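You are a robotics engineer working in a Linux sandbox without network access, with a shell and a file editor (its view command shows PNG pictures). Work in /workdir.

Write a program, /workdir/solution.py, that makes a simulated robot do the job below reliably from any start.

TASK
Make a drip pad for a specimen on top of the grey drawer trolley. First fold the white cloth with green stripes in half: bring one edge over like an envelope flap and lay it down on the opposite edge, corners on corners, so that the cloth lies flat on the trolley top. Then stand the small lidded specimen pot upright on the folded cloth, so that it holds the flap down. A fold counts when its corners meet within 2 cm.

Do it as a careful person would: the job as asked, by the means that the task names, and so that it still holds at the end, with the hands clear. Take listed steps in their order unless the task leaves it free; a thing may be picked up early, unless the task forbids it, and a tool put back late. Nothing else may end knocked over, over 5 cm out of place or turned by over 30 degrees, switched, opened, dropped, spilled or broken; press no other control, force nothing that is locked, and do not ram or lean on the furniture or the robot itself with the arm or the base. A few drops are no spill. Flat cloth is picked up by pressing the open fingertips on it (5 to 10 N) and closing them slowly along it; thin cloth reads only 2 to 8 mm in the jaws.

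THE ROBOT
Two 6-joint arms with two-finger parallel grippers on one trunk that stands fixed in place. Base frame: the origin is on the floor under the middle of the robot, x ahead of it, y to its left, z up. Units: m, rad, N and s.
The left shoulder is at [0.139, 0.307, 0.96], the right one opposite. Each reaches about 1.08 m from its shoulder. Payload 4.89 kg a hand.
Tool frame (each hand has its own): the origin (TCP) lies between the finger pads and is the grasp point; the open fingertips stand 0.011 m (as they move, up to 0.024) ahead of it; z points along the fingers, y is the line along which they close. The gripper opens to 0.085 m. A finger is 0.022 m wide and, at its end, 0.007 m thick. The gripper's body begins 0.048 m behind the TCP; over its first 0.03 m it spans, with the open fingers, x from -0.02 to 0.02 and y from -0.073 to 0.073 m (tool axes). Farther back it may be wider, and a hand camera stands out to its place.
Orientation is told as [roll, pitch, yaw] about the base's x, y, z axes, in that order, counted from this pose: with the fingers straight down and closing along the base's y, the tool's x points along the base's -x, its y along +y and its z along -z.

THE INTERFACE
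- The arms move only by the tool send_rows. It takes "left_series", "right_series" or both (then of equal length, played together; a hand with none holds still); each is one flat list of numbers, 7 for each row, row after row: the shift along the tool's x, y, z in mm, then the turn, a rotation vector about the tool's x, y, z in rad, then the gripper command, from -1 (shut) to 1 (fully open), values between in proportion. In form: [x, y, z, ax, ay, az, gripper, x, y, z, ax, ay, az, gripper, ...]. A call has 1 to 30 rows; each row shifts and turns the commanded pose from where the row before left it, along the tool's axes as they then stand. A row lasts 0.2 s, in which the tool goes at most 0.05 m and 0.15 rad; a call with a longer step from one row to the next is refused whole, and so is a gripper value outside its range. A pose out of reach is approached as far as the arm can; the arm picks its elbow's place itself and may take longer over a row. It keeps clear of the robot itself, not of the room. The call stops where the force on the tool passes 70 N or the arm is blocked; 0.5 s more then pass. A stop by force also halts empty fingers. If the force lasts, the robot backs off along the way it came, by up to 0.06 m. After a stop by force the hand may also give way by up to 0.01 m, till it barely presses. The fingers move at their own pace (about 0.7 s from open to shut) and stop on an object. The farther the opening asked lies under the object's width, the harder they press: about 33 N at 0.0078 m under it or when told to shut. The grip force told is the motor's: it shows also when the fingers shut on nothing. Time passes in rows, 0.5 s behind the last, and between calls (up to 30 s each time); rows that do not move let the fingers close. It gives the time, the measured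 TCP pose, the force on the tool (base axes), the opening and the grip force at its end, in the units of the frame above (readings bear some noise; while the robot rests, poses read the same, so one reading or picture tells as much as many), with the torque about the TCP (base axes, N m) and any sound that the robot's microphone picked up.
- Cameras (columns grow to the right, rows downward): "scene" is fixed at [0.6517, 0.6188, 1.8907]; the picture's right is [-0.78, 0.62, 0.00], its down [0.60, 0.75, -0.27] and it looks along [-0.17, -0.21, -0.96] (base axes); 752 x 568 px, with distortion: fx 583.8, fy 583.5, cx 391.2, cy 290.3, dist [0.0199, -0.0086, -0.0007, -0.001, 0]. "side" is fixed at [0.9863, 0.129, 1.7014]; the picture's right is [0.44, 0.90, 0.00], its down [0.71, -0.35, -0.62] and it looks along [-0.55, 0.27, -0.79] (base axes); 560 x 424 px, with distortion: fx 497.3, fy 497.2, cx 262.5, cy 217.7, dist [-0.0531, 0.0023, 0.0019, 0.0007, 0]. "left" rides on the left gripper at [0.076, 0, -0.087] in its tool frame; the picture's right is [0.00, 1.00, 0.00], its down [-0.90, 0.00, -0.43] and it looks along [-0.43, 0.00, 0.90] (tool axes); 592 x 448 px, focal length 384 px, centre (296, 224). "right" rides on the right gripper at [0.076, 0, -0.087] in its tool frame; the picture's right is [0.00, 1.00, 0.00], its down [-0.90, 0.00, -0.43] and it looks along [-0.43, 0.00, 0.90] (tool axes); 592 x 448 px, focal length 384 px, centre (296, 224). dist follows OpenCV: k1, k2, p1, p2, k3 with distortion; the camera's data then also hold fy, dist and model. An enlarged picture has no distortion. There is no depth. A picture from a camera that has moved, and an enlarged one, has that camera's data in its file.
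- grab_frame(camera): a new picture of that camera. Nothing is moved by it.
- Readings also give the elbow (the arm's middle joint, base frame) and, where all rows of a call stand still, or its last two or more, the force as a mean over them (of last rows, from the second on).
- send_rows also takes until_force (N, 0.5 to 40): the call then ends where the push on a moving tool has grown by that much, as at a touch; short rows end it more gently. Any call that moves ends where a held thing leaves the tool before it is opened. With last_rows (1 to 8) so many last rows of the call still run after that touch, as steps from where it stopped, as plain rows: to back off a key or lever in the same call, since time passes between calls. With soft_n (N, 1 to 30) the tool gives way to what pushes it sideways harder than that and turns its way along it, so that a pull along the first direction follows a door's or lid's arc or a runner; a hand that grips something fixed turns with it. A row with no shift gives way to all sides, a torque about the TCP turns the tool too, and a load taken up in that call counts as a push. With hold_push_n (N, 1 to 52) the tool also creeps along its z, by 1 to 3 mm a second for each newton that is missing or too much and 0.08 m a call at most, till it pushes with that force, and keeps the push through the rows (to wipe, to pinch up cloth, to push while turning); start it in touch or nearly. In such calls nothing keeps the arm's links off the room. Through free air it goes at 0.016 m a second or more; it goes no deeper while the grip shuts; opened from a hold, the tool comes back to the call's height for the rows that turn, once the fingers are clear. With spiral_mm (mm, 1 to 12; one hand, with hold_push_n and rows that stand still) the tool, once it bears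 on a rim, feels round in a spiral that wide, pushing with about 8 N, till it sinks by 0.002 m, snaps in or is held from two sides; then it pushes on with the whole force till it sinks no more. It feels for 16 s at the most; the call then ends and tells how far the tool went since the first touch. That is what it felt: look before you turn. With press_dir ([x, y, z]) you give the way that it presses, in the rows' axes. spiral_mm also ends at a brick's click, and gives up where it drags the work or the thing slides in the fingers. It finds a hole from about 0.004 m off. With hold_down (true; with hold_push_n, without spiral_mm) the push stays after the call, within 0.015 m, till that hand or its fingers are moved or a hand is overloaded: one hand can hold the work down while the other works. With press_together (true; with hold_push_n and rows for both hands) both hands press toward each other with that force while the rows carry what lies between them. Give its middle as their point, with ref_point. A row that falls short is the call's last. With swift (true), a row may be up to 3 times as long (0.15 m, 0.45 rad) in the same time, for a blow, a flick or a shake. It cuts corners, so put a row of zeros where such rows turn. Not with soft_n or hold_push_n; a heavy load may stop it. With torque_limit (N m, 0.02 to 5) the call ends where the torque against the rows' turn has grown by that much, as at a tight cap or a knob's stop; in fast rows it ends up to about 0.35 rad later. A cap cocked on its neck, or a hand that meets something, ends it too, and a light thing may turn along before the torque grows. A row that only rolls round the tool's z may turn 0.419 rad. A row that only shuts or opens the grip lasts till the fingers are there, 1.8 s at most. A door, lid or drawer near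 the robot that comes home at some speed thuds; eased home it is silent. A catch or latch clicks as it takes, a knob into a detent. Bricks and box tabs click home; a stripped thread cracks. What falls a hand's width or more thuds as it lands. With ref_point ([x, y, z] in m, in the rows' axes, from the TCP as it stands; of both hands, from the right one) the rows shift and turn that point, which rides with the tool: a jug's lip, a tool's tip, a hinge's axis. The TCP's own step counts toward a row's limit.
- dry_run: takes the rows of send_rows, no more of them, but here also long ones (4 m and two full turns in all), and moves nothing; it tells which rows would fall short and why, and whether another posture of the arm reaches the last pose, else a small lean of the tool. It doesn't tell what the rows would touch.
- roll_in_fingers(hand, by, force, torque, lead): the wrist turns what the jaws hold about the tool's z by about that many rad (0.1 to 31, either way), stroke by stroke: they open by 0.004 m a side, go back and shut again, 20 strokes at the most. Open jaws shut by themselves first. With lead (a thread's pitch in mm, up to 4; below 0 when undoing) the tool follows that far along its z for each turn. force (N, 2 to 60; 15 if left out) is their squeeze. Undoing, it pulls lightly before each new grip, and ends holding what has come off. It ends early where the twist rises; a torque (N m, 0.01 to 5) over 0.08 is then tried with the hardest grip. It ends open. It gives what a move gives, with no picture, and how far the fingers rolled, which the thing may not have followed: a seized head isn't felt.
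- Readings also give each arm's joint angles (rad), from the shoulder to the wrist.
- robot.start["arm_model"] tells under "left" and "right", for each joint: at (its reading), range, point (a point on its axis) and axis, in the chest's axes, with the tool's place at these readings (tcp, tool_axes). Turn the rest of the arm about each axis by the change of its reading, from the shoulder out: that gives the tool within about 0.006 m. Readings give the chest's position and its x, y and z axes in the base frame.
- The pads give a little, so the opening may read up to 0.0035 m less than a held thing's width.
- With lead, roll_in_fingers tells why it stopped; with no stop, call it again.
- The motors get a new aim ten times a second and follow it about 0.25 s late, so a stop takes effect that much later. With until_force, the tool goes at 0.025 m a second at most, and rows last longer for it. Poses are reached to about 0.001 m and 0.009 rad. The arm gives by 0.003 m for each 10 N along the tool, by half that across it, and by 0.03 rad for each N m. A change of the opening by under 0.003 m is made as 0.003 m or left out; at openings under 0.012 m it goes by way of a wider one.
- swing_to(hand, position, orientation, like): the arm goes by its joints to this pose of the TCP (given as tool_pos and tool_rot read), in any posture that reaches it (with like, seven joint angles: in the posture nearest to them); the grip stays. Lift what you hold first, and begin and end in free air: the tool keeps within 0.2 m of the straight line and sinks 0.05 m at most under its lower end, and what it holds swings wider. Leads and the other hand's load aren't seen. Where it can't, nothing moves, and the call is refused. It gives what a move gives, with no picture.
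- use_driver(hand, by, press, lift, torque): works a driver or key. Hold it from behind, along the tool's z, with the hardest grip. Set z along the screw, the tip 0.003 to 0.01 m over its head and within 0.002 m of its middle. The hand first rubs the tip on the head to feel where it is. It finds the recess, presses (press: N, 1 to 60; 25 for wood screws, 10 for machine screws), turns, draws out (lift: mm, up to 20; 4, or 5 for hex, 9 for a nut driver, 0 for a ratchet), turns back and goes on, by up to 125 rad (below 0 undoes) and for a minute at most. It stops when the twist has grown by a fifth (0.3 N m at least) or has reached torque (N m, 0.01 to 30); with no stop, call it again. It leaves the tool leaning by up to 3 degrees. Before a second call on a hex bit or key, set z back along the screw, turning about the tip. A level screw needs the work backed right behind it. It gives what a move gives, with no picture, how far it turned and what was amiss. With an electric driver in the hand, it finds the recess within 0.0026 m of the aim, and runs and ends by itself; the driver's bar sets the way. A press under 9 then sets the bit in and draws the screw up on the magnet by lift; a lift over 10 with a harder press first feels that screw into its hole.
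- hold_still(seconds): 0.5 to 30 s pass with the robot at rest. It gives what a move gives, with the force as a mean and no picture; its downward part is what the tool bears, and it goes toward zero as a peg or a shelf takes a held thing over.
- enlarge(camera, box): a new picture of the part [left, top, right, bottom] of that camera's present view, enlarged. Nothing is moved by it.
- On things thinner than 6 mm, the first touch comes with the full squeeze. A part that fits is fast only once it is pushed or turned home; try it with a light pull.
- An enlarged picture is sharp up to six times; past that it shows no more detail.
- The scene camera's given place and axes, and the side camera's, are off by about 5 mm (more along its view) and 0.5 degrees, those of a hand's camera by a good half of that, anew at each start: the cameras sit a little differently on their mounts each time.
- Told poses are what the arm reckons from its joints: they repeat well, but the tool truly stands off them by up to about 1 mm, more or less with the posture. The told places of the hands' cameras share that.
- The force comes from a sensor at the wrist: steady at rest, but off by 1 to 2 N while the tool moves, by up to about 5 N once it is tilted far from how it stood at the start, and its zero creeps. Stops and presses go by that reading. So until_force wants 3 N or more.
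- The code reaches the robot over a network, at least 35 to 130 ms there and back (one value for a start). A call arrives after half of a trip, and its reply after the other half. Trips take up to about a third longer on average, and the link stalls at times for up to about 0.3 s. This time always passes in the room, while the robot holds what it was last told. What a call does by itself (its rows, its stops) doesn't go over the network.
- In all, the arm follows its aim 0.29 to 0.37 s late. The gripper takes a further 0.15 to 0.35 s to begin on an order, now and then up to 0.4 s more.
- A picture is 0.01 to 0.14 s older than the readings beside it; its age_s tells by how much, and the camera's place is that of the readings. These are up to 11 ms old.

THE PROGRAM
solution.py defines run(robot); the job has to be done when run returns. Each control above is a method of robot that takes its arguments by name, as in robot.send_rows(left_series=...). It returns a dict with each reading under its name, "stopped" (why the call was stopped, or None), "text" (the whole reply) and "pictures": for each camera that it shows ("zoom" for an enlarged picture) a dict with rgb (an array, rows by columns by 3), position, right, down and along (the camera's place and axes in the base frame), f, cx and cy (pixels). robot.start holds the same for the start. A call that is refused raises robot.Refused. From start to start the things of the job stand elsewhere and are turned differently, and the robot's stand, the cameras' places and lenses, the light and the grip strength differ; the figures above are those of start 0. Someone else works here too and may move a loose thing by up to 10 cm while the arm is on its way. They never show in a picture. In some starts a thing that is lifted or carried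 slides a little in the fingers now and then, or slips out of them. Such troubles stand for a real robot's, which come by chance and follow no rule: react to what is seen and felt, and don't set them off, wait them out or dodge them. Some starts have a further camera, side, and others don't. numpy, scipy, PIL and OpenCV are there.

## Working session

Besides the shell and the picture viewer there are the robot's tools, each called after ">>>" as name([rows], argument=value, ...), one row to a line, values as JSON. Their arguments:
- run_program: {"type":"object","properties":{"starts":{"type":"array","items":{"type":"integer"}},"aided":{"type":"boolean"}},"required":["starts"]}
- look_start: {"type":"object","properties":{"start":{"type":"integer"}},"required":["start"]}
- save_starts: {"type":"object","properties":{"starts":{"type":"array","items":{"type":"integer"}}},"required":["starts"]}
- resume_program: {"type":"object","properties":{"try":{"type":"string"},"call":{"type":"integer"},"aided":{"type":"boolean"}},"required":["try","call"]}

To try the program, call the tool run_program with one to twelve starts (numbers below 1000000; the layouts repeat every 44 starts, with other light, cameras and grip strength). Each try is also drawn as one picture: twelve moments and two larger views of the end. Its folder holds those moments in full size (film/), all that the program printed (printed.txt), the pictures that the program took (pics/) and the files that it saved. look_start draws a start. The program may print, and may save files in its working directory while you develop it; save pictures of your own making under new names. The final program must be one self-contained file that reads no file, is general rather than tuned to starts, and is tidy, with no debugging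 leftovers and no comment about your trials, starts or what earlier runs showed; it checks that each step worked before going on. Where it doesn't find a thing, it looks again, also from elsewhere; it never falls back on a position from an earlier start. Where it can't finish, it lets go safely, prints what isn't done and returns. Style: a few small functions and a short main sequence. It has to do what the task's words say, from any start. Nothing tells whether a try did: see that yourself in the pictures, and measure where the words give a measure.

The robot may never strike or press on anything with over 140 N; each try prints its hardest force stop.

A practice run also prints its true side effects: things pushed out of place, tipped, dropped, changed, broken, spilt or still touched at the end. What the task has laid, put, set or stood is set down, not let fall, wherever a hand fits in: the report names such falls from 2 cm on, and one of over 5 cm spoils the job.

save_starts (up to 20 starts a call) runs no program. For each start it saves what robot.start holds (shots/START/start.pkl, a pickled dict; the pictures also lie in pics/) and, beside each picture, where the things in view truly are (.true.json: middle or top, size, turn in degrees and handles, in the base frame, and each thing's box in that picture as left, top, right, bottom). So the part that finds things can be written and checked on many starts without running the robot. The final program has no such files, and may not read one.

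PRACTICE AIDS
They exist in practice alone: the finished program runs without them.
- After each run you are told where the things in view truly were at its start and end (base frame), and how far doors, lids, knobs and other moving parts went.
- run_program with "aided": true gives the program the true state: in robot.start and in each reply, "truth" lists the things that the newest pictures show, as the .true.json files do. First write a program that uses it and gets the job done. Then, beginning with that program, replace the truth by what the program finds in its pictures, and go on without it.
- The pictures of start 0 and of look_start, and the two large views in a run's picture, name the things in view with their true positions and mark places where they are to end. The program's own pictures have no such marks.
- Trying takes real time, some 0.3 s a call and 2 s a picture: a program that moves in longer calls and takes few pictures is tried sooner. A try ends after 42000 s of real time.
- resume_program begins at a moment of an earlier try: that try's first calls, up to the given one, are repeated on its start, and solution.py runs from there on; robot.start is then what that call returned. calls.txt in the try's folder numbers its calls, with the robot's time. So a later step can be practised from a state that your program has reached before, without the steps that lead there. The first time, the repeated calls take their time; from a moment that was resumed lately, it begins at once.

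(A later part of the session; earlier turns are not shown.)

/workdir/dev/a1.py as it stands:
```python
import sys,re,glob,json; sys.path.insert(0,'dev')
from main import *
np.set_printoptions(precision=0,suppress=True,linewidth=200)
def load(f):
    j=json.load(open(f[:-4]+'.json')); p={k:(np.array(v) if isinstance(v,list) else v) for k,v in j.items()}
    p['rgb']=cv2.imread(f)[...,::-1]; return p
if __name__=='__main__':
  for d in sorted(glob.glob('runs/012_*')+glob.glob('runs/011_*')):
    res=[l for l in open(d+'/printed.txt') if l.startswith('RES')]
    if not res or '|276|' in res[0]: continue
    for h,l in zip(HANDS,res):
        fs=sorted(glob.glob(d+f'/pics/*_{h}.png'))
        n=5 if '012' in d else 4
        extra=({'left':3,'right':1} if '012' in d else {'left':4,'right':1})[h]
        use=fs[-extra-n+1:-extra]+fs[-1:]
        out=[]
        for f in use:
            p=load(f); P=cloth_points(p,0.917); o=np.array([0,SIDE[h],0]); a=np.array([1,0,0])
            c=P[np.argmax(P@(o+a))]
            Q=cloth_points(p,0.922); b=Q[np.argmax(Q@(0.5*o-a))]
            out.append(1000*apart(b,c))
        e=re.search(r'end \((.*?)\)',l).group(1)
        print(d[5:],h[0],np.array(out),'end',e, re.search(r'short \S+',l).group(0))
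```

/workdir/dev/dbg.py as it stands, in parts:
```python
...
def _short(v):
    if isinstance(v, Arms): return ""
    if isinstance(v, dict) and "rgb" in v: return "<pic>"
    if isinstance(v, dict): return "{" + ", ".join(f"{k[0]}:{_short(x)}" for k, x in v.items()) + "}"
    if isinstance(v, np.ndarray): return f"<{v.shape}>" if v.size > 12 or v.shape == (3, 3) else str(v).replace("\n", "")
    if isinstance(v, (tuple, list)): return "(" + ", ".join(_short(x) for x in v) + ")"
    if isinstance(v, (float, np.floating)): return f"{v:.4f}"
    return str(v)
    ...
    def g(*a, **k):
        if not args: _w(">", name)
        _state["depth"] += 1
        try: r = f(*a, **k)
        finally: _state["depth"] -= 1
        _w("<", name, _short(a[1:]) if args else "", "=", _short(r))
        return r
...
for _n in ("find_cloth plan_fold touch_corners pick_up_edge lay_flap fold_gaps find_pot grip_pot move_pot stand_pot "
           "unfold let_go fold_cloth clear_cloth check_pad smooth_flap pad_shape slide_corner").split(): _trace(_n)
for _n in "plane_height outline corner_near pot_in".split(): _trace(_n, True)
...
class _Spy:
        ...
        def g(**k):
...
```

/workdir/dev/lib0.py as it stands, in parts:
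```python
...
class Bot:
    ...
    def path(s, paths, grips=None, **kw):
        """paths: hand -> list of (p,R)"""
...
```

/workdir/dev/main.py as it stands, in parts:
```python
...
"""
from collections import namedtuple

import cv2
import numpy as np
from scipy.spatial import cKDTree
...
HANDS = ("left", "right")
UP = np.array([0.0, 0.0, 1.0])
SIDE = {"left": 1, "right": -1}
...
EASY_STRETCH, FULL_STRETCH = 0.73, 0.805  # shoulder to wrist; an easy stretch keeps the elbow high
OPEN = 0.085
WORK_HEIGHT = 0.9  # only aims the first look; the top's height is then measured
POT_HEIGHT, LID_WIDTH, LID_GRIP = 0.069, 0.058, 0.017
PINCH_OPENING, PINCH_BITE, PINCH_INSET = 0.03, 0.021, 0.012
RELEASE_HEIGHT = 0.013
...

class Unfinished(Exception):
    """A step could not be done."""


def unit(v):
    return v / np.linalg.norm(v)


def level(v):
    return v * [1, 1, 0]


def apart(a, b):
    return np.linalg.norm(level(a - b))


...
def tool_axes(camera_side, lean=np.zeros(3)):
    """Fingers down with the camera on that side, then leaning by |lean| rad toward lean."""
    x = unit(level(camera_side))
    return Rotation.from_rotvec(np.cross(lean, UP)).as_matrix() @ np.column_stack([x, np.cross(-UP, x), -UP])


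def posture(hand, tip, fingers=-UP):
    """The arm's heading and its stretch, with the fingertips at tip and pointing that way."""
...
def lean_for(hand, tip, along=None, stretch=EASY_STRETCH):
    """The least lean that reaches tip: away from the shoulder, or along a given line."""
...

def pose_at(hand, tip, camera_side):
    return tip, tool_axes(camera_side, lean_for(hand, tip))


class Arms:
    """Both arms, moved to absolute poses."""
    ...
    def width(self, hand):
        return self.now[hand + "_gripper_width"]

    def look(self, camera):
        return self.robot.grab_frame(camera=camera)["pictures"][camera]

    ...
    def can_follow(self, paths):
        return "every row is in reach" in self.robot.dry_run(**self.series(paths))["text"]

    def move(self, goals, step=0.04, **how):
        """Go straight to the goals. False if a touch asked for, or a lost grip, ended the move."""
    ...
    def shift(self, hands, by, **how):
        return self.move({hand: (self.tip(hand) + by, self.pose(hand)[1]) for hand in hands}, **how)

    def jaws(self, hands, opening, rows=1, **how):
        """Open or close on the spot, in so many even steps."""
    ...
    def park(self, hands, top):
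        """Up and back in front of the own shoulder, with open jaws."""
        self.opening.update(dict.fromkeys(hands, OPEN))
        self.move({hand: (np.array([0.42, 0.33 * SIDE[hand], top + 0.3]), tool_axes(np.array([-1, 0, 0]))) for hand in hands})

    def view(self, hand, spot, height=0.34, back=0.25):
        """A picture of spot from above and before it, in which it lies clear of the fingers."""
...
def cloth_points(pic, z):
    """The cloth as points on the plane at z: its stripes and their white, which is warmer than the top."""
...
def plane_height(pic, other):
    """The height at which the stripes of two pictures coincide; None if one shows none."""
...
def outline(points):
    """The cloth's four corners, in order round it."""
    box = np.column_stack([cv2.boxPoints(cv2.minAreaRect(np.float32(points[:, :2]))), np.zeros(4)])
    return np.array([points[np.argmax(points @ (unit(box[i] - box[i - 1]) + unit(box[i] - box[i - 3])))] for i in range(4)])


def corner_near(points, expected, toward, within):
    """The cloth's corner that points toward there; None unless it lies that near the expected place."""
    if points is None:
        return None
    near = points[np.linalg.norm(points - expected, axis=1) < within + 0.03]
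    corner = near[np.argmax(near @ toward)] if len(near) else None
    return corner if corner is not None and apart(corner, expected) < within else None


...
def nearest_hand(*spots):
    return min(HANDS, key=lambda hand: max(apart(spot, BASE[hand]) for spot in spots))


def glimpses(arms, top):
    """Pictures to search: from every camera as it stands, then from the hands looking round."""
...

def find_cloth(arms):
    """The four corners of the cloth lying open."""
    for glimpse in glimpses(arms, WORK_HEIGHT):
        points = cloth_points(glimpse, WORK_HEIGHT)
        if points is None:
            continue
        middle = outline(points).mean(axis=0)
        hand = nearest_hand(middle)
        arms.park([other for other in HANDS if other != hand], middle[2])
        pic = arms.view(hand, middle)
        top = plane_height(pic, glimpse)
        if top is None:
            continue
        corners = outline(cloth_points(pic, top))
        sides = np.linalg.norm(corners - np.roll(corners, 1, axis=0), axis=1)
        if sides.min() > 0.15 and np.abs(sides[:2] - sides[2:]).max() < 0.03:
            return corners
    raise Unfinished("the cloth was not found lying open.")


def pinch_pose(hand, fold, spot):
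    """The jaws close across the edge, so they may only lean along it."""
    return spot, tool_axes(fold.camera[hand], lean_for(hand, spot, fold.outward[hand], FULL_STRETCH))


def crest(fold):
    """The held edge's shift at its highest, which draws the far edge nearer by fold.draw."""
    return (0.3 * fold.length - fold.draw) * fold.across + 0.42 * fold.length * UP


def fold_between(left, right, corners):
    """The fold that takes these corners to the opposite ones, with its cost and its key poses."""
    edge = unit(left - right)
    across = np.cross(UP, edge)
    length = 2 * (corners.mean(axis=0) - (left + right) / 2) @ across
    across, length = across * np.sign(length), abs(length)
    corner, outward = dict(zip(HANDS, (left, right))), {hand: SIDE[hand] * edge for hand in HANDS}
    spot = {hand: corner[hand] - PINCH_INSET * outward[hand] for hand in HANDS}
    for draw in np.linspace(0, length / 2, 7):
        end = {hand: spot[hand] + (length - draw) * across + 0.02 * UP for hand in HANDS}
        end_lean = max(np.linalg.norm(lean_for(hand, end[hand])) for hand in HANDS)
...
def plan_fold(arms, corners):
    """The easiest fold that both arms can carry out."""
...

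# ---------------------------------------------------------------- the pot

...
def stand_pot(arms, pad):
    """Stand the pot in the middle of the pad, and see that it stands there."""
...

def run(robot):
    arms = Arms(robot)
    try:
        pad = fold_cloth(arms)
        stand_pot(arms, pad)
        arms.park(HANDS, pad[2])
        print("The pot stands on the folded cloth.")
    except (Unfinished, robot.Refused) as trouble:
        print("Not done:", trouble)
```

```bash
cd /workdir && python3 - <<'EOF'
import re,glob,json,numpy as np
np.set_printoptions(precision=0,suppress=True)
v=lambda s:np.array([float(x) for x in s.replace(',',' ').split()])
for d in sorted(glob.glob('runs/014_*')):
    t=open(d+'/log.txt').read()
    if '> lay_flap' not in t: continue
    draw=re.findall(r'< plan_fold.*, (\S+)\)',t)[-1]
    t=t[t.index('> lay_flap'):]
    e=[v(x) for x in re.findall(r'< corner_near \(\[(.*?)\]',t)[:2]]
    Cs=[np.array(json.loads(x)) for x in re.findall(r'TRUE cloth (\[\[.*\]\])',t)]
    print(d[5:],draw,'crest',1000*(Cs[0][3]-e[0])[:2],1000*(Cs[0][2]-e[1])[:2],'end',1000*(Cs[-1][3]-e[0])[:2],1000*(Cs[-1][2]-e[1])[:2])
EOF
```

```text
014_start2 0.1457 crest [-2.  3.] [4. 5.] end [6. 3.] [1. 4.]
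014_start4 0.1518 crest [0. 1.] [ 7. -3.] end [0. 1.] [ 7. -3.]
014_start45 0.1452 crest [-5.  6.] [-4. -1.] end [-5.  6.] [-4. -1.]
014_start49 0.1427 crest [0. 2.] [-2. -1.] end [0. 2.] [-2. -1.]
014_start51 0.1483 crest [-6.  4.] [4. 0.] end [-3.  4.] [2. 0.]
014_start52 0.1510 crest [-3. -6.] [-10.  -5.] end [-6. -6.] [-5. -5.]
014_start53 0.1240 crest [0. 1.] [ 2. -2.] end [0. 1.] [ 3. -2.]
014_start55 0.1508 crest [-3. -5.] [ 0. -6.] end [-1. -5.] [-2. -6.]
014_start56 0.1595 crest [-3. -8.] [-7. -9.] end [-3. -9.] [-4. -9.]
014_start58 0.1499 crest [-8.  1.] [-5. -3.] end [-8.  1.] [-3. -3.]
014_start60 0.1562 crest [ -3. -10.] [-4. -5.] end [-4. -9.] [ 6. -4.]
```

```bash
cd /workdir && cat > dev/a4.py <<'EOF'
import sys,re,glob,json; sys.path.insert(0,'dev')
from main import *
from a1 import load
out=[]
for d in sorted(glob.glob('runs/01[124]_*')):
    f=[f for f in sorted(glob.glob(d+'/pics/*.png')) if '/000_' not in f][1]
    K=outline(cloth_points(load(f),0.917)); K=K[np.argsort(K[:,0])]; n=K[:2][np.argsort(-K[:2,1])]; fa=K[2:][np.argsort(-K[2:,1])]
    e=unit(n[0]-n[1]+fa[0]-fa[1]); v=fa.mean(0)-n.mean(0)
    out.append([v@e,np.linalg.norm(v-(v@e)*e),apart(*n),apart(*fa)])
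out=1000*np.array(out); np.set_printoptions(precision=1,suppress=True,linewidth=200); print(out.T); print(out.mean(0),out.std(0))
EOF
python3 dev/a4.py
```

```text
[[ -5.4  -5.8  -2.4  -7.1  -3.6  -3.9  -3.1  -5.4  -6.6  -6.4  -4.5  -6.8  -6.5  -5.   -3.2  -4.7  -4.3  -3.9  -2.1  -5.3  -6.5  -5.   -6.4  -4.9  -4.2  -5.3  -5.9  -2.6  -7.   -3.   -2.8  -5.9
   -6.8  -4.1  -5.4  -5.2]
 [297.3 297.1 294.9 296.2 301.5 300.9 296.4 297.  304.2 299.9 302.1 297.2 297.4 298.5 294.2 298.1 301.6 299.5 294.9 298.1 302.7 298.  301.8 294.7 298.3 298.4 300.2 303.8 301.4 297.4 296.7 295.4
  298.5 295.9 300.6 298.2]
 [294.8 294.7 295.4 296.8 295.1 299.8 292.8 300.3 301.9 296.9 303.4 300.4 295.9 294.  295.  294.7 297.5 299.  295.  300.7 300.7 298.3 302.3 301.3 295.8 298.6 296.6 306.5 301.6 295.6 298.  298.3
  297.9 297.4 296.7 297.3]
 [296.6 298.4 296.4 298.9 298.2 300.6 295.3 298.4 303.2 301.  303.8 298.7 296.1 297.4 294.9 293.8 299.1 301.8 296.6 296.9 304.5 302.  302.  299.  296.1 301.9 299.1 303.8 297.6 295.9 297.2 296.4
  299.8 295.7 300.1 298.2]]
[ -4.9 298.6 298.  298.8] [1.4 2.6 3.  2.7]
```

```bash
cd /workdir && python3 - <<'EOF'
s=open('dev/main.py').read()
# constants
a=s.index("PINCH_OPENING, PINCH_BITE"); b=s.index("class Unfinished")
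s=s[:a]+'''PINCH_OPENING, PINCH_BITE, PINCH_INSET = 0.03, 0.022, 0.012
HEM = 0.021  # the pinched hem unrolls by this much when it is let go
CORNER_GAP = 0.02
# The held edge's way down: (distance before the far edge, height), as shares of the cloth's length.
# It is low enough to keep the flap taut, so that the bend only ever rolls toward the middle.
DESCENT = (0.46, 0.325), (0.28, 0.265), (0.15, 0.165), (0.093, 0.083)


'''+s[b:]
s=s.replace("from collections import namedtuple\n\n","")
a=s.index("def find_cloth"); b=s.index("# ---------------------------------------------------------------- the pot")
s=s[:a]+'''def find_cloth(arms):
    """The four corners of the cloth lying open, and the height that they were seen from."""
    for glimpse in glimpses(arms, WORK_HEIGHT):
        points = cloth_points(glimpse, WORK_HEIGHT)
        if points is None:
            continue
        middle = outline(points).mean(axis=0)
        hand = nearest_hand(middle)
        arms.park([other for other in HANDS if other != hand], middle[2])
        pic = arms.view(hand, middle)
        top = plane_height(pic, glimpse)
        if top is None:
            continue
        corners = outline(cloth_points(pic, top))
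        sides = np.linalg.norm(corners - np.roll(corners, 1, axis=0), axis=1)
        if sides.min() > 0.15 and np.abs(sides[:2] - sides[2:]).max() < 0.03:
            return corners, pic["position"][2]
    raise Unfinished("the cloth was not found lying open.")


class Fold:
    """The fold that takes two corners, one in each hand, across to the opposite ones."""

    def __init__(self, left, right, middle):
        edge, span = unit(left - right), 2 * middle - left - right
        self.top, self.shear = middle[2], span @ edge
        self.length, self.across = apart(span, self.shear * edge), unit(span - self.shear * edge)
        self.corner = {"left": left, "right": right}
        self.outward = {hand: SIDE[hand] * edge for hand in HANDS}
        # Lifting the edge draws the far edge nearer; it is drawn till the hands reach it upright.
        for self.draw in np.linspace(0, self.length / 2, 7):
            ends = {hand: self.spot(hand) + (self.length - self.draw) * self.across + 0.02 * UP for hand in HANDS}
            if not any(lean_for(hand, ends[hand]).any() for hand in HANDS):
                break
        # A wrist cannot roll so far that its camera faces straight away from the shoulder.
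        facing = {hand: max(posture(hand, tip)[0] @ self.outward[hand] for tip in (self.spot(hand), ends[hand])) for hand in HANDS}
        self.camera = {hand: self.outward[hand] * (1 if facing[hand] < 0.9 else -1) for hand in HANDS}
        self.paths = {hand: [self.pose(hand, self.spot(hand) + 0.1 * UP), self.pinch_pose(hand, self.spot(hand)),
                             self.pose(hand, self.spot(hand) + self.crest()), self.pose(hand, ends[hand])] for hand in HANDS}
        _, pinch_lean, _, end_lean = np.max([[np.arccos(min(1, -axes[2, 2])) for _, axes in self.paths[hand]] for hand in HANDS], axis=0)
        self.cost = 3 * pinch_lean + end_lean + 0.5 * (1 - edge[1]) - 0.1 * self.across[0]

    def spot(self, hand):
        return self.corner[hand] - PINCH_INSET * self.outward[hand]

    def crest(self):
        """The held edge's shift at its highest."""
        return (0.3 * self.length - self.draw) * self.across + 0.42 * self.length * UP

    def pose(self, hand, tip):
        return tip, tool_axes(self.camera[hand], lean_for(hand, tip))

    def pinch_pose(self, hand, tip):
        """The jaws close across the edge, so they may only lean along it."""
        return tip, tool_axes(self.camera[hand], lean_for(hand, tip, self.outward[hand], FULL_STRETCH))


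def plan_fold(arms, corners):
    """The easiest fold that both arms can carry out."""
    folds = [Fold(corners[i], corners[(i + way) % 4], corners.mean(axis=0)) for i in range(4) for way in (1, -1)]
    for fold in sorted(folds, key=lambda fold: fold.cost):
        if fold.outward["left"][1] > -0.2 and arms.can_follow(fold.paths):
            return fold
    raise Unfinished("the two hands cannot reach any edge of the cloth.")


def carry(arms, fold, tips, step=0.015):
    """Move both hands' fingertips. False if the cloth left them on the way."""
    return arms.move({hand: fold.pose(hand, tips[hand]) for hand in HANDS}, step=step)


def pinch_spot(arms, hand, fold):
    """Where this hand's fingertips must stand to straddle the edge beside its corner; None if not seen."""
    outward, points = fold.outward[hand], cloth_points(arms.look(hand), fold.top)
    corner = corner_near(points, fold.corner[hand], outward - fold.across, 0.04)
    if corner is None:
        return None
    fold.corner[hand] = corner
    return fold.spot(hand) + (PINCH_BITE - PINCH_OPENING / 2) * fold.across


def touch_corners(arms, fold):
    """Set the fingertips down across the edge at both corners, which tells the top's height. True if they stand right."""
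    arms.opening.update(dict.fromkeys(HANDS, PINCH_OPENING))
    carry(arms, fold, {hand: fold.spot(hand) + 0.1 * UP for hand in HANDS}, step=0.04)
    spots = {hand: pinch_spot(arms, hand, fold) for hand in HANDS}
    for height in (0.045, 0.012, 0.012):
        if any(spot is None for spot in spots.values()):
            break
        arms.move({hand: fold.pinch_pose(hand, spots[hand] + height * UP) for hand in HANDS}, step=0.02)
        if arms.shift(HANDS, -(height + 0.04) * UP, step=0.005, until_force=3):
            break
        fold.top = min(arms.tip(hand)[2] for hand in HANDS) + 0.001
        spots = {hand: pinch_spot(arms, hand, fold) for hand in HANDS}
        if all(spots[hand] is not None and abs((spots[hand] - arms.tip(hand)) @ fold.across) < 0.003
               and apart(spots[hand], arms.tip(hand)) < 0.006 for hand in HANDS):
            return True
        arms.shift(HANDS, 0.012 * UP)
    return False


def pick_up_edge(arms, fold):
    """Pinch both corners and lift them a little. Returns where they were taken, or None with empty hands."""
    if touch_corners(arms, fold):
        arms.jaws(HANDS, PINCH_OPENING, rows=3, hold_push_n=7)
        arms.jaws(HANDS, 0, rows=3, hold_push_n=7)
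        taken = {hand: arms.tip(hand) for hand in HANDS}
        if carry(arms, fold, {hand: taken[hand] + 0.04 * UP + 0.01 * fold.across for hand in HANDS}, step=0.01) \\
                and min(arms.width(hand) for hand in HANDS) > 0.0011:
            return taken
        carry(arms, fold, {hand: taken[hand] + 0.006 * UP for hand in HANDS})
        arms.jaws(HANDS, PINCH_OPENING)
    carry(arms, fold, {hand: arms.tip(hand) + 0.1 * UP for hand in HANDS}, step=0.03)
    return None


def beside(far, fold, span, short, height):
    """Two fingertip places, span apart, so far short of the far corners and so high above them."""
    edge = unit(far["left"] - far["right"])
    across = unit(fold.across - (fold.across @ edge) * edge)
    middle = (far["left"] + far["right"]) / 2 - short * across + height * UP
    # The corners of a skewed cloth meet best if the flap keeps part of the skew.
    return {hand: middle + (SIDE[hand] * span / 2 - 0.6 * fold.shear) * edge for hand in HANDS}


def lay_flap(arms, fold, taken):
    """Bring the held edge over, steering by the far corners, and let go. Returns those corners."""
    span = apart(taken["left"], taken["right"])
    far = {hand: fold.corner[hand] + (fold.length - fold.draw) * fold.across + fold.shear * fold.outward["left"] for hand in HANDS}
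    held = carry(arms, fold, {hand: taken[hand] + fold.crest() for hand in HANDS}, step=0.02)
    for (short, height), within in zip(fold.length * np.array(DESCENT), (0.05, 0.04, 0.025, 0.025)):
        if not (held and carry(arms, fold, beside(far, fold, span, short, height), step=0.012)):
            raise Unfinished("a corner slipped out of the fingers.")
        for hand in HANDS:
            seen = corner_near(cloth_points(arms.look(hand), fold.top), far[hand], fold.outward[hand] + fold.across, within)
            far[hand] = far[hand] if seen is None else seen
    carry(arms, fold, beside(far, fold, span, HEM, 0.013), step=0.012)
    arms.jaws(HANDS, 0.016)
    for short, height in (0, 0.021), (0, 0.05):
        carry(arms, fold, beside(far, fold, span, short, height), step=0.008)
    return far


def smooth_flap(arms, fold, far):
    """Stroke the pinched corners flat with shut fingertips, just clear of the two layers."""
    arms.opening.update(dict.fromkeys(HANDS, 0))
    span = apart(far["left"], far["right"]) - 2 * PINCH_INSET
    for short, height, step in (0.04, 0.04, 0.015), (0.035, 0.012, 0.012), (0.015, 0.005, 0.006), (-0.018, 0.004, 0.006), (-0.018, 0.04, 0.02):
        carry(arms, fold, beside(far, fold, span, short, height), step=step)


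def check_fold(arms, fold, far):
    """See at both ends that the flap neither juts out nor stops short. Returns the pad's middle."""
    arms.opening.update(dict.fromkeys(HANDS, OPEN))
    carry(arms, fold, beside(far, fold, apart(far["left"], far["right"]), fold.length / 4, 0.12), step=0.03)
    ends = []
    for hand in HANDS:
        points = cloth_points(arms.look(hand), fold.top + 0.003)
        tip = corner_near(points, far[hand], fold.outward[hand] + fold.across, 0.08)
        bend = corner_near(points, far[hand] - fold.length / 2 * fold.across, fold.outward[hand] - fold.across, 0.08)
        if tip is None or bend is None:
            raise Unfinished("the folded cloth's ends were not found.")
        gap = max(apart(tip, far[hand]), abs(2 * apart(tip, bend) - fold.length))
        print(f"The {hand} corners meet within about {1000 * gap:.0f} mm.")
        ends += [tip, bend]
    return level(np.mean(ends, axis=0)) + fold.top * UP


def fold_cloth(arms):
    """Fold the cloth in half and return the middle of the pad."""
    for _ in range(5):
        corners, eye = find_cloth(arms)
        fold = plan_fold(arms, corners)
        taken = pick_up_edge(arms, fold)
        if taken:
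            fold.length *= (eye - fold.top) / (eye - corners[0, 2])
            far = lay_flap(arms, fold, taken)
            smooth_flap(arms, fold, far)
            return check_fold(arms, fold, far)
    raise Unfinished("the cloth's corners could not be picked up.")


'''+s[b:]
s=s.replace('''def pose_at(hand, tip, camera_side):
    return tip, tool_axes(camera_side, lean_for(hand, tip))


''','')
s=s.replace("near = points[np.linalg.norm(points - expected, axis=1) < within + 0.03]","near = points[np.linalg.norm(level(points - expected), axis=1) < within + 0.03]")
a=s.index("def run(robot)")
s=s[:a]+'''def let_go(arms):
    """Set down whatever is held, open the jaws and lift the hands clear."""
    holding = [hand for hand in HANDS if arms.width(hand) > arms.opening[hand] + 0.001]
    if holding:
        arms.shift(holding, -0.15 * UP, step=0.005, until_force=3)
        arms.jaws(holding, OPEN)
    arms.shift(HANDS, 0.1 * UP)


def run(robot):
    arms = Arms(robot)
    try:
        pad = fold_cloth(arms)
        stand_pot(arms, pad)
        arms.park(HANDS, pad[2])
        print("The pot stands on the folded cloth.")
    except (Unfinished, robot.Refused) as trouble:
        print("Not done:", trouble)
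        with contextlib.suppress(Unfinished, robot.Refused):
            let_go(arms)
'''
s=s.replace("import cv2\n","import contextlib\n\nimport cv2\n",1)
open('dev/main.py','w').write(s)
d=open('dev/dbg.py').read()
d=d.replace("unfold let_go","check_fold unfold let_go").replace('''    if isinstance(v, Arms): return ""
''','''    if isinstance(v, Arms): return ""
    if isinstance(v, Fold): return f"corners {_short(v.corner)} across {v.across} len {v.length:.3f} shear {v.shear:.4f} draw {v.draw:.3f} cost {v.cost:.2f} in {[h for h in HANDS if v.camera[h] @ v.outward[h] < 0]}"
''')
open('dev/dbg.py','w').write(d)
EOF
cat > dev/sum.py <<'EOF'
"""Summary of runs from log.txt (aided)."""
import sys,re,glob,json,numpy as np
for d in sorted(glob.glob(f'/workdir/runs/{sys.argv[1]}_*')):
    t=open(d+'/log.txt').read(); s=d.split('_')[-1]
    C=re.findall(r'TRUE cloth (\[\[.*\]\]) top (\S+)',t); P=re.findall(r'TRUE pot (\[.*?\]) tilt (\S+)',t)
    if C:
        K=np.array(json.loads(C[-1][0])); g=min([(np.linalg.norm(K[0]-K[3]),np.linalg.norm(K[1]-K[2])),(np.linalg.norm(K[0]-K[1]),np.linalg.norm(K[3]-K[2]))],key=max)
        s+=f' gaps {1000*g[0]:.0f},{1000*g[1]:.0f} top {C[-1][1]} pots {[p[0]+"t"+p[1] for p in P]}'
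    s+=f" pinches {t.count('> pick_up_edge')} pot tries {t.count('> move_pot')} minelbow {min(map(float,re.findall(r' el(\S+)',t)))}"
    print(s, ' | '.join(l.strip().replace('corners meet within about ','') for l in open(d+'/printed.txt')))
    for l in t.split('\n'):
        if 'TEXT[' in l or 'REFUSED' in l or ('STOP' in l and 'changed by as' not in l and 'changed by a' not in l) or 'Traceback' in l: print('     ',l.strip()[:330])
EOF
cat dev/main.py dev/dbg.py > solution.py; python3 -c "import ast;ast.parse(open('solution.py').read())"
```

```text
(no output)
```

>>> run_program(starts=[0,18,23,24,25,29,37,42,43,15], aided=true)

```text
start 0: the program ran to its end; ended at 92 s after 65 calls; force stops 0; side effects: none; picture: runs/015_start0/film.png
truly, at the start (base frame, m): cleaning cloth middle [0.597, 0.482, 0.916], its own corners [[0.375, 0.476, 0.917], [0.594, 0.269, 0.918], [0.808, 0.485, 0.917], [0.588, 0.693, 0.917]], 100% lying open; sample trolley top top [0.595, 0.482, 0.915], turned -45.0 degrees; urine pot middle [0.753, 0.322, 0.949], turned 45.0 degrees; top sample trolley drawer middle [0.52, 0.407, 0.783], slid to 0.0 (shut 0.0, open 0.355)
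truly, at the end (base frame, m): cleaning cloth middle [0.641, 0.434, 0.918], its own corners [[0.478, 0.376, 0.917], [0.483, 0.373, 0.926], [0.69, 0.587, 0.926], [0.697, 0.587, 0.917]], 51% lying open; sample trolley top top [0.595, 0.482, 0.915], turned -45.0 degrees; urine pot middle [0.642, 0.434, 0.951], turned 49.0 degrees
truly, parts that move: top sample trolley drawer slides from 0 (shut) to 355 (open) mm: 0 at the start, 0 to 0 on the way, 0 at the end; second sample trolley drawer slides from 0 (shut) to 355 (open) mm: 0 at the start, 0 to 0 on the way, 0 at the end
The left corners meet within about 6 mm.
The right corners meet within about 4 mm.
The pot stands on the folded cloth.

start 18: the program ran to its end; ended at 55 s after 40 calls; force stops 0; side effects: none; picture: runs/015_start18/film.png
truly, at the start (base frame, m): cleaning cloth middle [0.477, -0.672, 0.916], its own corners [[0.472, -0.45, 0.917], [0.264, -0.67, 0.918], [0.48, -0.883, 0.917], [0.688, -0.663, 0.917]], 100% lying open; sample trolley top top [0.478, -0.671, 0.915], turned -135.0 degrees; urine pot middle [0.317, -0.829, 0.949], turned -45.0 degrees; top sample trolley drawer middle [0.402, -0.596, 0.783], slid to 0.0 (shut 0.0, open 0.355)
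truly, at the end (base frame, m): cleaning cloth middle [0.529, -0.62, 0.918], its own corners [[0.365, -0.564, 0.922], [0.368, -0.566, 0.917], [0.586, -0.777, 0.917], [0.587, -0.766, 0.927]], 52% lying open; sample trolley top top [0.478, -0.671, 0.915], turned -135.0 degrees; urine pot middle [0.317, -0.829, 0.949], turned -45.0 degrees
truly, parts that move: top sample trolley drawer slides from 0 (shut) to 355 (open) mm: 0 at the start, 0 to 0 on the way, 0 at the end; second sample trolley drawer slides from 0 (shut) to 355 (open) mm: 0 at the start, 0 to 0 on the way, 0 at the end
Not done: an arm did not get where it had to go.

start 23: the program ran to its end; ended at 53 s after 38 calls; force stops 0; side effects: none; picture: runs/015_start23/film.png
truly, at the start (base frame, m): cleaning cloth middle [0.934, -0.124, 0.916], its own corners [[1.095, -0.277, 0.917], [1.086, 0.025, 0.918], [0.783, 0.023, 0.917], [0.791, -0.28, 0.917]], 100% lying open; sample trolley top top [0.935, -0.125, 0.915], turned 90.0 degrees; urine pot middle [0.937, 0.1, 0.949], turned 180.0 degrees
truly, at the end (base frame, m): cleaning cloth middle [0.867, -0.125, 0.917], its own corners [[0.944, -0.28, 0.917], [0.934, 0.023, 0.917], [0.934, 0.027, 0.926], [0.938, -0.272, 0.928]], 53% lying open; sample trolley top top [0.935, -0.125, 0.915], turned 90.0 degrees; urine pot middle [0.937, 0.1, 0.949], turned 180.0 degrees; top sample trolley drawer middle [1.041, -0.125, 0.783], slid to 0.0 (shut 0.0, open 0.355)
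truly, parts that move: top sample trolley drawer slides from 0 (shut) to 355 (open) mm: 0 at the start, 0 to 0 on the way, 0 at the end; second sample trolley drawer slides from 0 (shut) to 355 (open) mm: 0 at the start, 0 to 0 on the way, 0 at the end
Not done: an arm did not get where it had to go. stopped in row 6 (right hand): the arm was blocked (forearm on something outside); the commanded pose is now the measured one

start 24: the program ran to its end; ended at 86 s after 57 calls; force stops 0; side effects: none; picture: runs/015_start24/film.png
truly, at the start (base frame, m): cleaning cloth middle [0.708, 0.108, 0.916], its own corners [[0.93, 0.114, 0.917], [0.71, 0.321, 0.918], [0.497, 0.105, 0.917], [0.717, -0.103, 0.917]], 100% lying open; sample trolley top top [0.709, 0.108, 0.915], turned 135.0 degrees; urine pot middle [0.552, 0.269, 0.949], turned -135.0 degrees
truly, at the end (base frame, m): cleaning cloth middle [0.68, 0.136, 0.917], its own corners [[0.841, 0.2, 0.916], [0.843, 0.19, 0.922], [0.63, -0.022, 0.926], [0.623, -0.012, 0.916]], 54% lying open; sample trolley top top [0.709, 0.108, 0.915], turned 135.0 degrees; urine pot middle [0.693, 0.132, 0.951], turned -135.0 degrees
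truly, parts that move: top sample trolley drawer slides from 0 (shut) to 355 (open) mm: 0 at the start, 0 to 0 on the way, 0 at the end
The left corners meet within about 12 mm.
The right corners meet within about 17 mm.
The pot stands on the folded cloth.

start 25: the program ran to its end; ended at 89 s after 66 calls; force stops 0; side effects: none; picture: runs/015_start25/film.png
truly, at the start (base frame, m): cleaning cloth middle [0.803, 0.062, 0.916], its own corners [[1.025, 0.068, 0.917], [0.806, 0.275, 0.918], [0.592, 0.059, 0.917], [0.812, -0.149, 0.917]], 100% lying open; sample trolley top top [0.805, 0.062, 0.915], turned 135.0 degrees; urine pot middle [0.647, 0.223, 0.949], turned -135.0 degrees
truly, at the end (base frame, m): cleaning cloth middle [0.757, 0.11, 0.918], its own corners [[0.921, 0.171, 0.917], [0.914, 0.167, 0.924], [0.708, -0.048, 0.919], [0.706, -0.044, 0.917]], 52% lying open; sample trolley top top [0.805, 0.062, 0.915], turned 135.0 degrees; urine pot middle [0.762, 0.112, 0.951], turned -137.0 degrees
truly, parts that move: top sample trolley drawer slides from 0 (shut) to 355 (open) mm: 0 at the start, 0 to 0 on the way, 0 at the end
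The left corners meet within about 1 mm.
The right corners meet within about 11 mm.
The pot stands on the folded cloth.

start 29: the program ran to its end; ended at 97 s after 66 calls; force stops 0; side effects: none; picture: runs/015_start29/film.png
truly, at the start (base frame, m): cleaning cloth middle [0.637, -0.076, 0.916], its own corners [[0.798, -0.229, 0.917], [0.789, 0.073, 0.918], [0.486, 0.071, 0.917], [0.494, -0.232, 0.917]], 100% lying open; sample trolley top top [0.638, -0.077, 0.915], turned 90.0 degrees; urine pot middle [0.64, 0.148, 0.949], turned 180.0 degrees
truly, at the end (base frame, m): cleaning cloth middle [0.705, -0.078, 0.917], its own corners [[0.794, -0.227, 0.917], [0.766, 0.074, 0.917], [0.762, 0.074, 0.926], [0.784, -0.222, 0.924]], 53% lying open; sample trolley top top [0.638, -0.077, 0.915], turned 90.0 degrees; urine pot middle [0.703, -0.075, 0.951], turned -178.0 degrees
truly, parts that move: top sample trolley drawer slides from 0 (shut) to 355 (open) mm: 0 at the start, 0 to 0 on the way, 0 at the end; second sample trolley drawer slides from 0 (shut) to 355 (open) mm: 0 at the start, 0 to 0 on the way, 0 at the end
The left corners meet within about 3 mm.
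The right corners meet within about 6 mm.
The pot stands on the folded cloth.

start 37: the program ran to its end; ended at 79 s after 55 calls; force stops 0; side effects: none; picture: runs/015_start37/film.png
truly, at the start (base frame, m): cleaning cloth middle [0.619, -0.001, 0.916], its own corners [[0.841, 0.004, 0.917], [0.622, 0.212, 0.918], [0.409, -0.004, 0.917], [0.629, -0.212, 0.917]], 100% lying open; sample trolley top top [0.621, -0.001, 0.915], turned 135.0 degrees; urine pot middle [0.463, 0.159, 0.949], turned -135.0 degrees
truly, at the end (base frame, m): cleaning cloth middle [0.613, 0.005, 0.918], its own corners [[0.781, 0.053, 0.917], [0.772, 0.051, 0.924], [0.547, -0.144, 0.927], [0.552, -0.145, 0.916]], 51% lying open; sample trolley top top [0.621, -0.001, 0.915], turned 135.0 degrees; urine pot middle [0.615, 0.006, 0.951], turned -135.0 degrees
truly, parts that move: top sample trolley drawer slides from 0 (shut) to 355 (open) mm: 0 at the start, 0 to 0 on the way, 0 at the end
The left corners meet within about 14 mm.
The right corners meet within about 14 mm.
The pot stands on the folded cloth.

start 42: the program ran to its end; ended at 90 s after 65 calls; force stops 0; side effects: none; picture: runs/015_start42/film.png
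truly, at the start (base frame, m): cleaning cloth middle [0.868, 0.057, 0.916], its own corners [[1.09, 0.062, 0.917], [0.871, 0.27, 0.918], [0.657, 0.054, 0.917], [0.877, -0.154, 0.917]], 100% lying open; sample trolley top top [0.87, 0.057, 0.915], turned 135.0 degrees; urine pot middle [0.712, 0.217, 0.949], turned -135.0 degrees
truly, at the end (base frame, m): cleaning cloth middle [0.817, 0.11, 0.918], its own corners [[0.984, 0.165, 0.917], [0.975, 0.166, 0.925], [0.758, -0.042, 0.926], [0.762, -0.043, 0.916]], 51% lying open; sample trolley top top [0.87, 0.057, 0.915], turned 135.0 degrees; urine pot middle [0.818, 0.114, 0.951], turned -137.0 degrees
truly, parts that move: top sample trolley drawer slides from 0 (shut) to 355 (open) mm: 0 at the start, 0 to 0 on the way, 0 at the end
The left corners meet within about 4 mm.
The right corners meet within about 2 mm.
The pot stands on the folded cloth.

start 43: the program ran to its end; ended at 86 s after 69 calls; force stops 0; side effects: none; picture: runs/015_start43/film.png
truly, at the start (base frame, m): cleaning cloth middle [0.868, 0.057, 0.916], its own corners [[1.09, 0.062, 0.917], [0.871, 0.27, 0.918], [0.657, 0.054, 0.917], [0.877, -0.154, 0.917]], 100% lying open; sample trolley top top [0.87, 0.057, 0.915], turned 135.0 degrees; urine pot middle [0.712, 0.217, 0.949], turned -135.0 degrees
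truly, at the end (base frame, m): cleaning cloth middle [0.822, 0.107, 0.918], its own corners [[0.99, 0.157, 0.917], [0.981, 0.157, 0.927], [0.757, -0.043, 0.927], [0.763, -0.044, 0.916]], 52% lying open; sample trolley top top [0.87, 0.057, 0.915], turned 135.0 degrees; urine pot middle [0.822, 0.108, 0.951], turned -135.0 degrees
truly, parts that move: top sample trolley drawer slides from 0 (shut) to 355 (open) mm: 0 at the start, 0 to 0 on the way, 0 at the end
The left corners meet within about 9 mm.
The right corners meet within about 15 mm.
The pot stands on the folded cloth.

start 15: the program ran to its end; ended at 92 s after 72 calls; force stops 0; side effects: none; picture: runs/015_start15/film.png
truly, at the start (base frame, m): cleaning cloth middle [0.933, 0.074, 0.916], its own corners [[0.772, 0.227, 0.917], [0.781, -0.075, 0.918], [1.084, -0.073, 0.917], [1.076, 0.229, 0.917]], 100% lying open; sample trolley top top [0.932, 0.075, 0.915], turned -90.0 degrees; urine pot middle [0.93, -0.15, 0.949], turned 0.0 degrees
truly, at the end (base frame, m): cleaning cloth middle [0.857, 0.069, 0.917], its own corners [[0.923, 0.229, 0.925], [0.941, -0.069, 0.922], [0.938, -0.076, 0.917], [0.917, 0.226, 0.916]], 52% lying open; sample trolley top top [0.932, 0.075, 0.915], turned -90.0 degrees; urine pot middle [0.855, 0.07, 0.951], turned 0.0 degrees
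truly, parts that move: top sample trolley drawer slides from 0 (shut) to 355 (open) mm: 0 at the start, 0 to 0 on the way, 0 at the end; second sample trolley drawer slides from 0 (shut) to 355 (open) mm: 0 at the start, 0 to 0 on the way, 0 at the end
The left corners meet within about 7 mm.
The right corners meet within about 7 mm.
The pot stands on the folded cloth.
```

```bash
cd /workdir; python3 dev/sum.py 015
```

```text
start0 gaps 11,11 top 0.929 pots ['[0.753, 0.322, 0.949]t0', '[0.754, 0.323, 0.949]t0', '[0.642, 0.434, 0.951]t0'] pinches 1 pot tries 2 minelbow 1.16 The left 6 mm. | The right 4 mm. | The pot stands on the folded cloth.
      #48 t=67.2  L [0.753 0.322 0.989] ln0 F[-0. -0. -1.] w50.4 el1.33 STOP stopped in row 4 (left hand): the held thing left the tool; the comman
start15 gaps 11,9 top 0.929 pots ['[0.93, -0.15, 0.949]t0', '[0.971, -0.163, 0.949]t0', '[0.855, 0.07, 0.951]t0'] pinches 1 pot tries 3 minelbow 1.15 The left 7 mm. | The right 7 mm. | The pot stands on the folded cloth.
start18 gaps 6,15 top 0.93 pots ['[0.317, -0.829, 0.949]t0'] pinches 1 pot tries 0 minelbow 1.1 Not done: an arm did not get where it had to go.
      #36 t=51.7  L [ 0.374 -0.573  0.925] ln36 F[-1.  1.  1.] w0.0 el1.10 R [ 0.569 -0.769  0.925] ln0 F[0. 0. 1.] w0.0 el1.36 TEXT[r as the arm can: row 4 (row 4: the arm would meet the other arm; short by 0.003 m and 0.017 rad) right_tool_pos: [0.569]
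      #38 t=54.3  L [ 0.387 -0.553  0.994] ln37 F[-1.  1.  1.] w85.1 el1.14 R [ 0.598 -0.748  1.001] ln0 F[-0. -0.  0.] w85.1 el1.36 TEXT[r as the arm can: row 3 (row 3: the arm would meet the other arm; short by 0.023 m and 0.035 rad) right_tool_pos: [0.598]
      #39 t=55.2  L [ 0.387 -0.553  0.995] ln36 F[-1.  0.  1.] w85.1 el1.14 R [ 0.597 -0.748  1.035] ln0 F[ 0.  0. -0.] w85.1 el1.37 TEXT[r as the arm can: row 1 (row 1: the arm would meet the other arm; short by 0.032 m and 0.0 rad) right_tool_pos: [0.5974,]
start23 gaps 15,10 top 0.928 pots ['[0.937, 0.1, 0.949]t0'] pinches 1 pot tries 0 minelbow 1.13 Not done: an arm did not get where it had to go. stopped in row 6 (right hand): the arm was blocked (forearm on something outside); the commanded pose is now the measured one
      #36 t=51.9  L [0.94  0.013 0.923] ln22 F[ 1. -2.  1.] w0.0 el1.16 R [ 0.949 -0.259  0.93 ] ln13 F[-1. -0. -0.] w0.0 el1.21 STOP stopped in row 6 (right hand): the arm was blocked (forearm on somethi TEXT[z of: [4.538, -1.396] the right forearm leant on something, up to 67 N chest position: [-0.0003, 0.0005, 0.96] chest axe]
      #37 t=53.3  L [0.94  0.012 1.022] ln22 F[ 0. -0.  2.] w0.0 el1.13 R [ 0.949 -0.261  1.029] ln13 F[-0. -0. -1.] w0.0 el1.21 TEXT[z of: [4.538, -1.396] the right forearm leant on something, up to 25 N chest position: [-0.0002, -0.0, 0.9603] chest axe]
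start24 gaps 12,16 top 0.929 pots ['[0.552, 0.269, 0.949]t0', '[0.693, 0.132, 0.951]t0'] pinches 1 pot tries 1 minelbow 1.25 The left 12 mm. | The right 17 mm. | The pot stands on the folded cloth.
start25 gaps 11,5 top 0.929 pots ['[0.647, 0.223, 0.949]t0', '[0.58, 0.17, 0.949]t0', '[0.762, 0.112, 0.951]t0'] pinches 1 pot tries 2 minelbow 1.21 The left 1 mm. | The right 11 mm. | The pot stands on the folded cloth.
start29 gaps 13,10 top 0.928 pots ['[0.64, 0.148, 0.949]t0', '[0.581, 0.13, 0.949]t0', '[0.703, -0.075, 0.951]t0'] pinches 1 pot tries 2 minelbow 1.25 The left 3 mm. | The right 6 mm. | The pot stands on the folded cloth.
start37 gaps 12,12 top 0.929 pots ['[0.463, 0.159, 0.949]t0', '[0.615, 0.006, 0.951]t0'] pinches 1 pot tries 1 minelbow 1.25 The left 14 mm. | The right 14 mm. | The pot stands on the folded cloth.
start42 gaps 12,11 top 0.93 pots ['[0.712, 0.217, 0.949]t0', '[0.68, 0.169, 0.949]t0', '[0.818, 0.114, 0.951]t0'] pinches 1 pot tries 2 minelbow 1.17 The left 4 mm. | The right 2 mm. | The pot stands on the folded cloth.
start43 gaps 13,13 top 0.93 pots ['[0.712, 0.217, 0.949]t0', '[0.786, 0.278, 0.949]t0', '[0.822, 0.108, 0.951]t0'] pinches 1 pot tries 2 minelbow 1.16 The left 9 mm. | The right 15 mm. | The pot stands on the folded cloth.
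```

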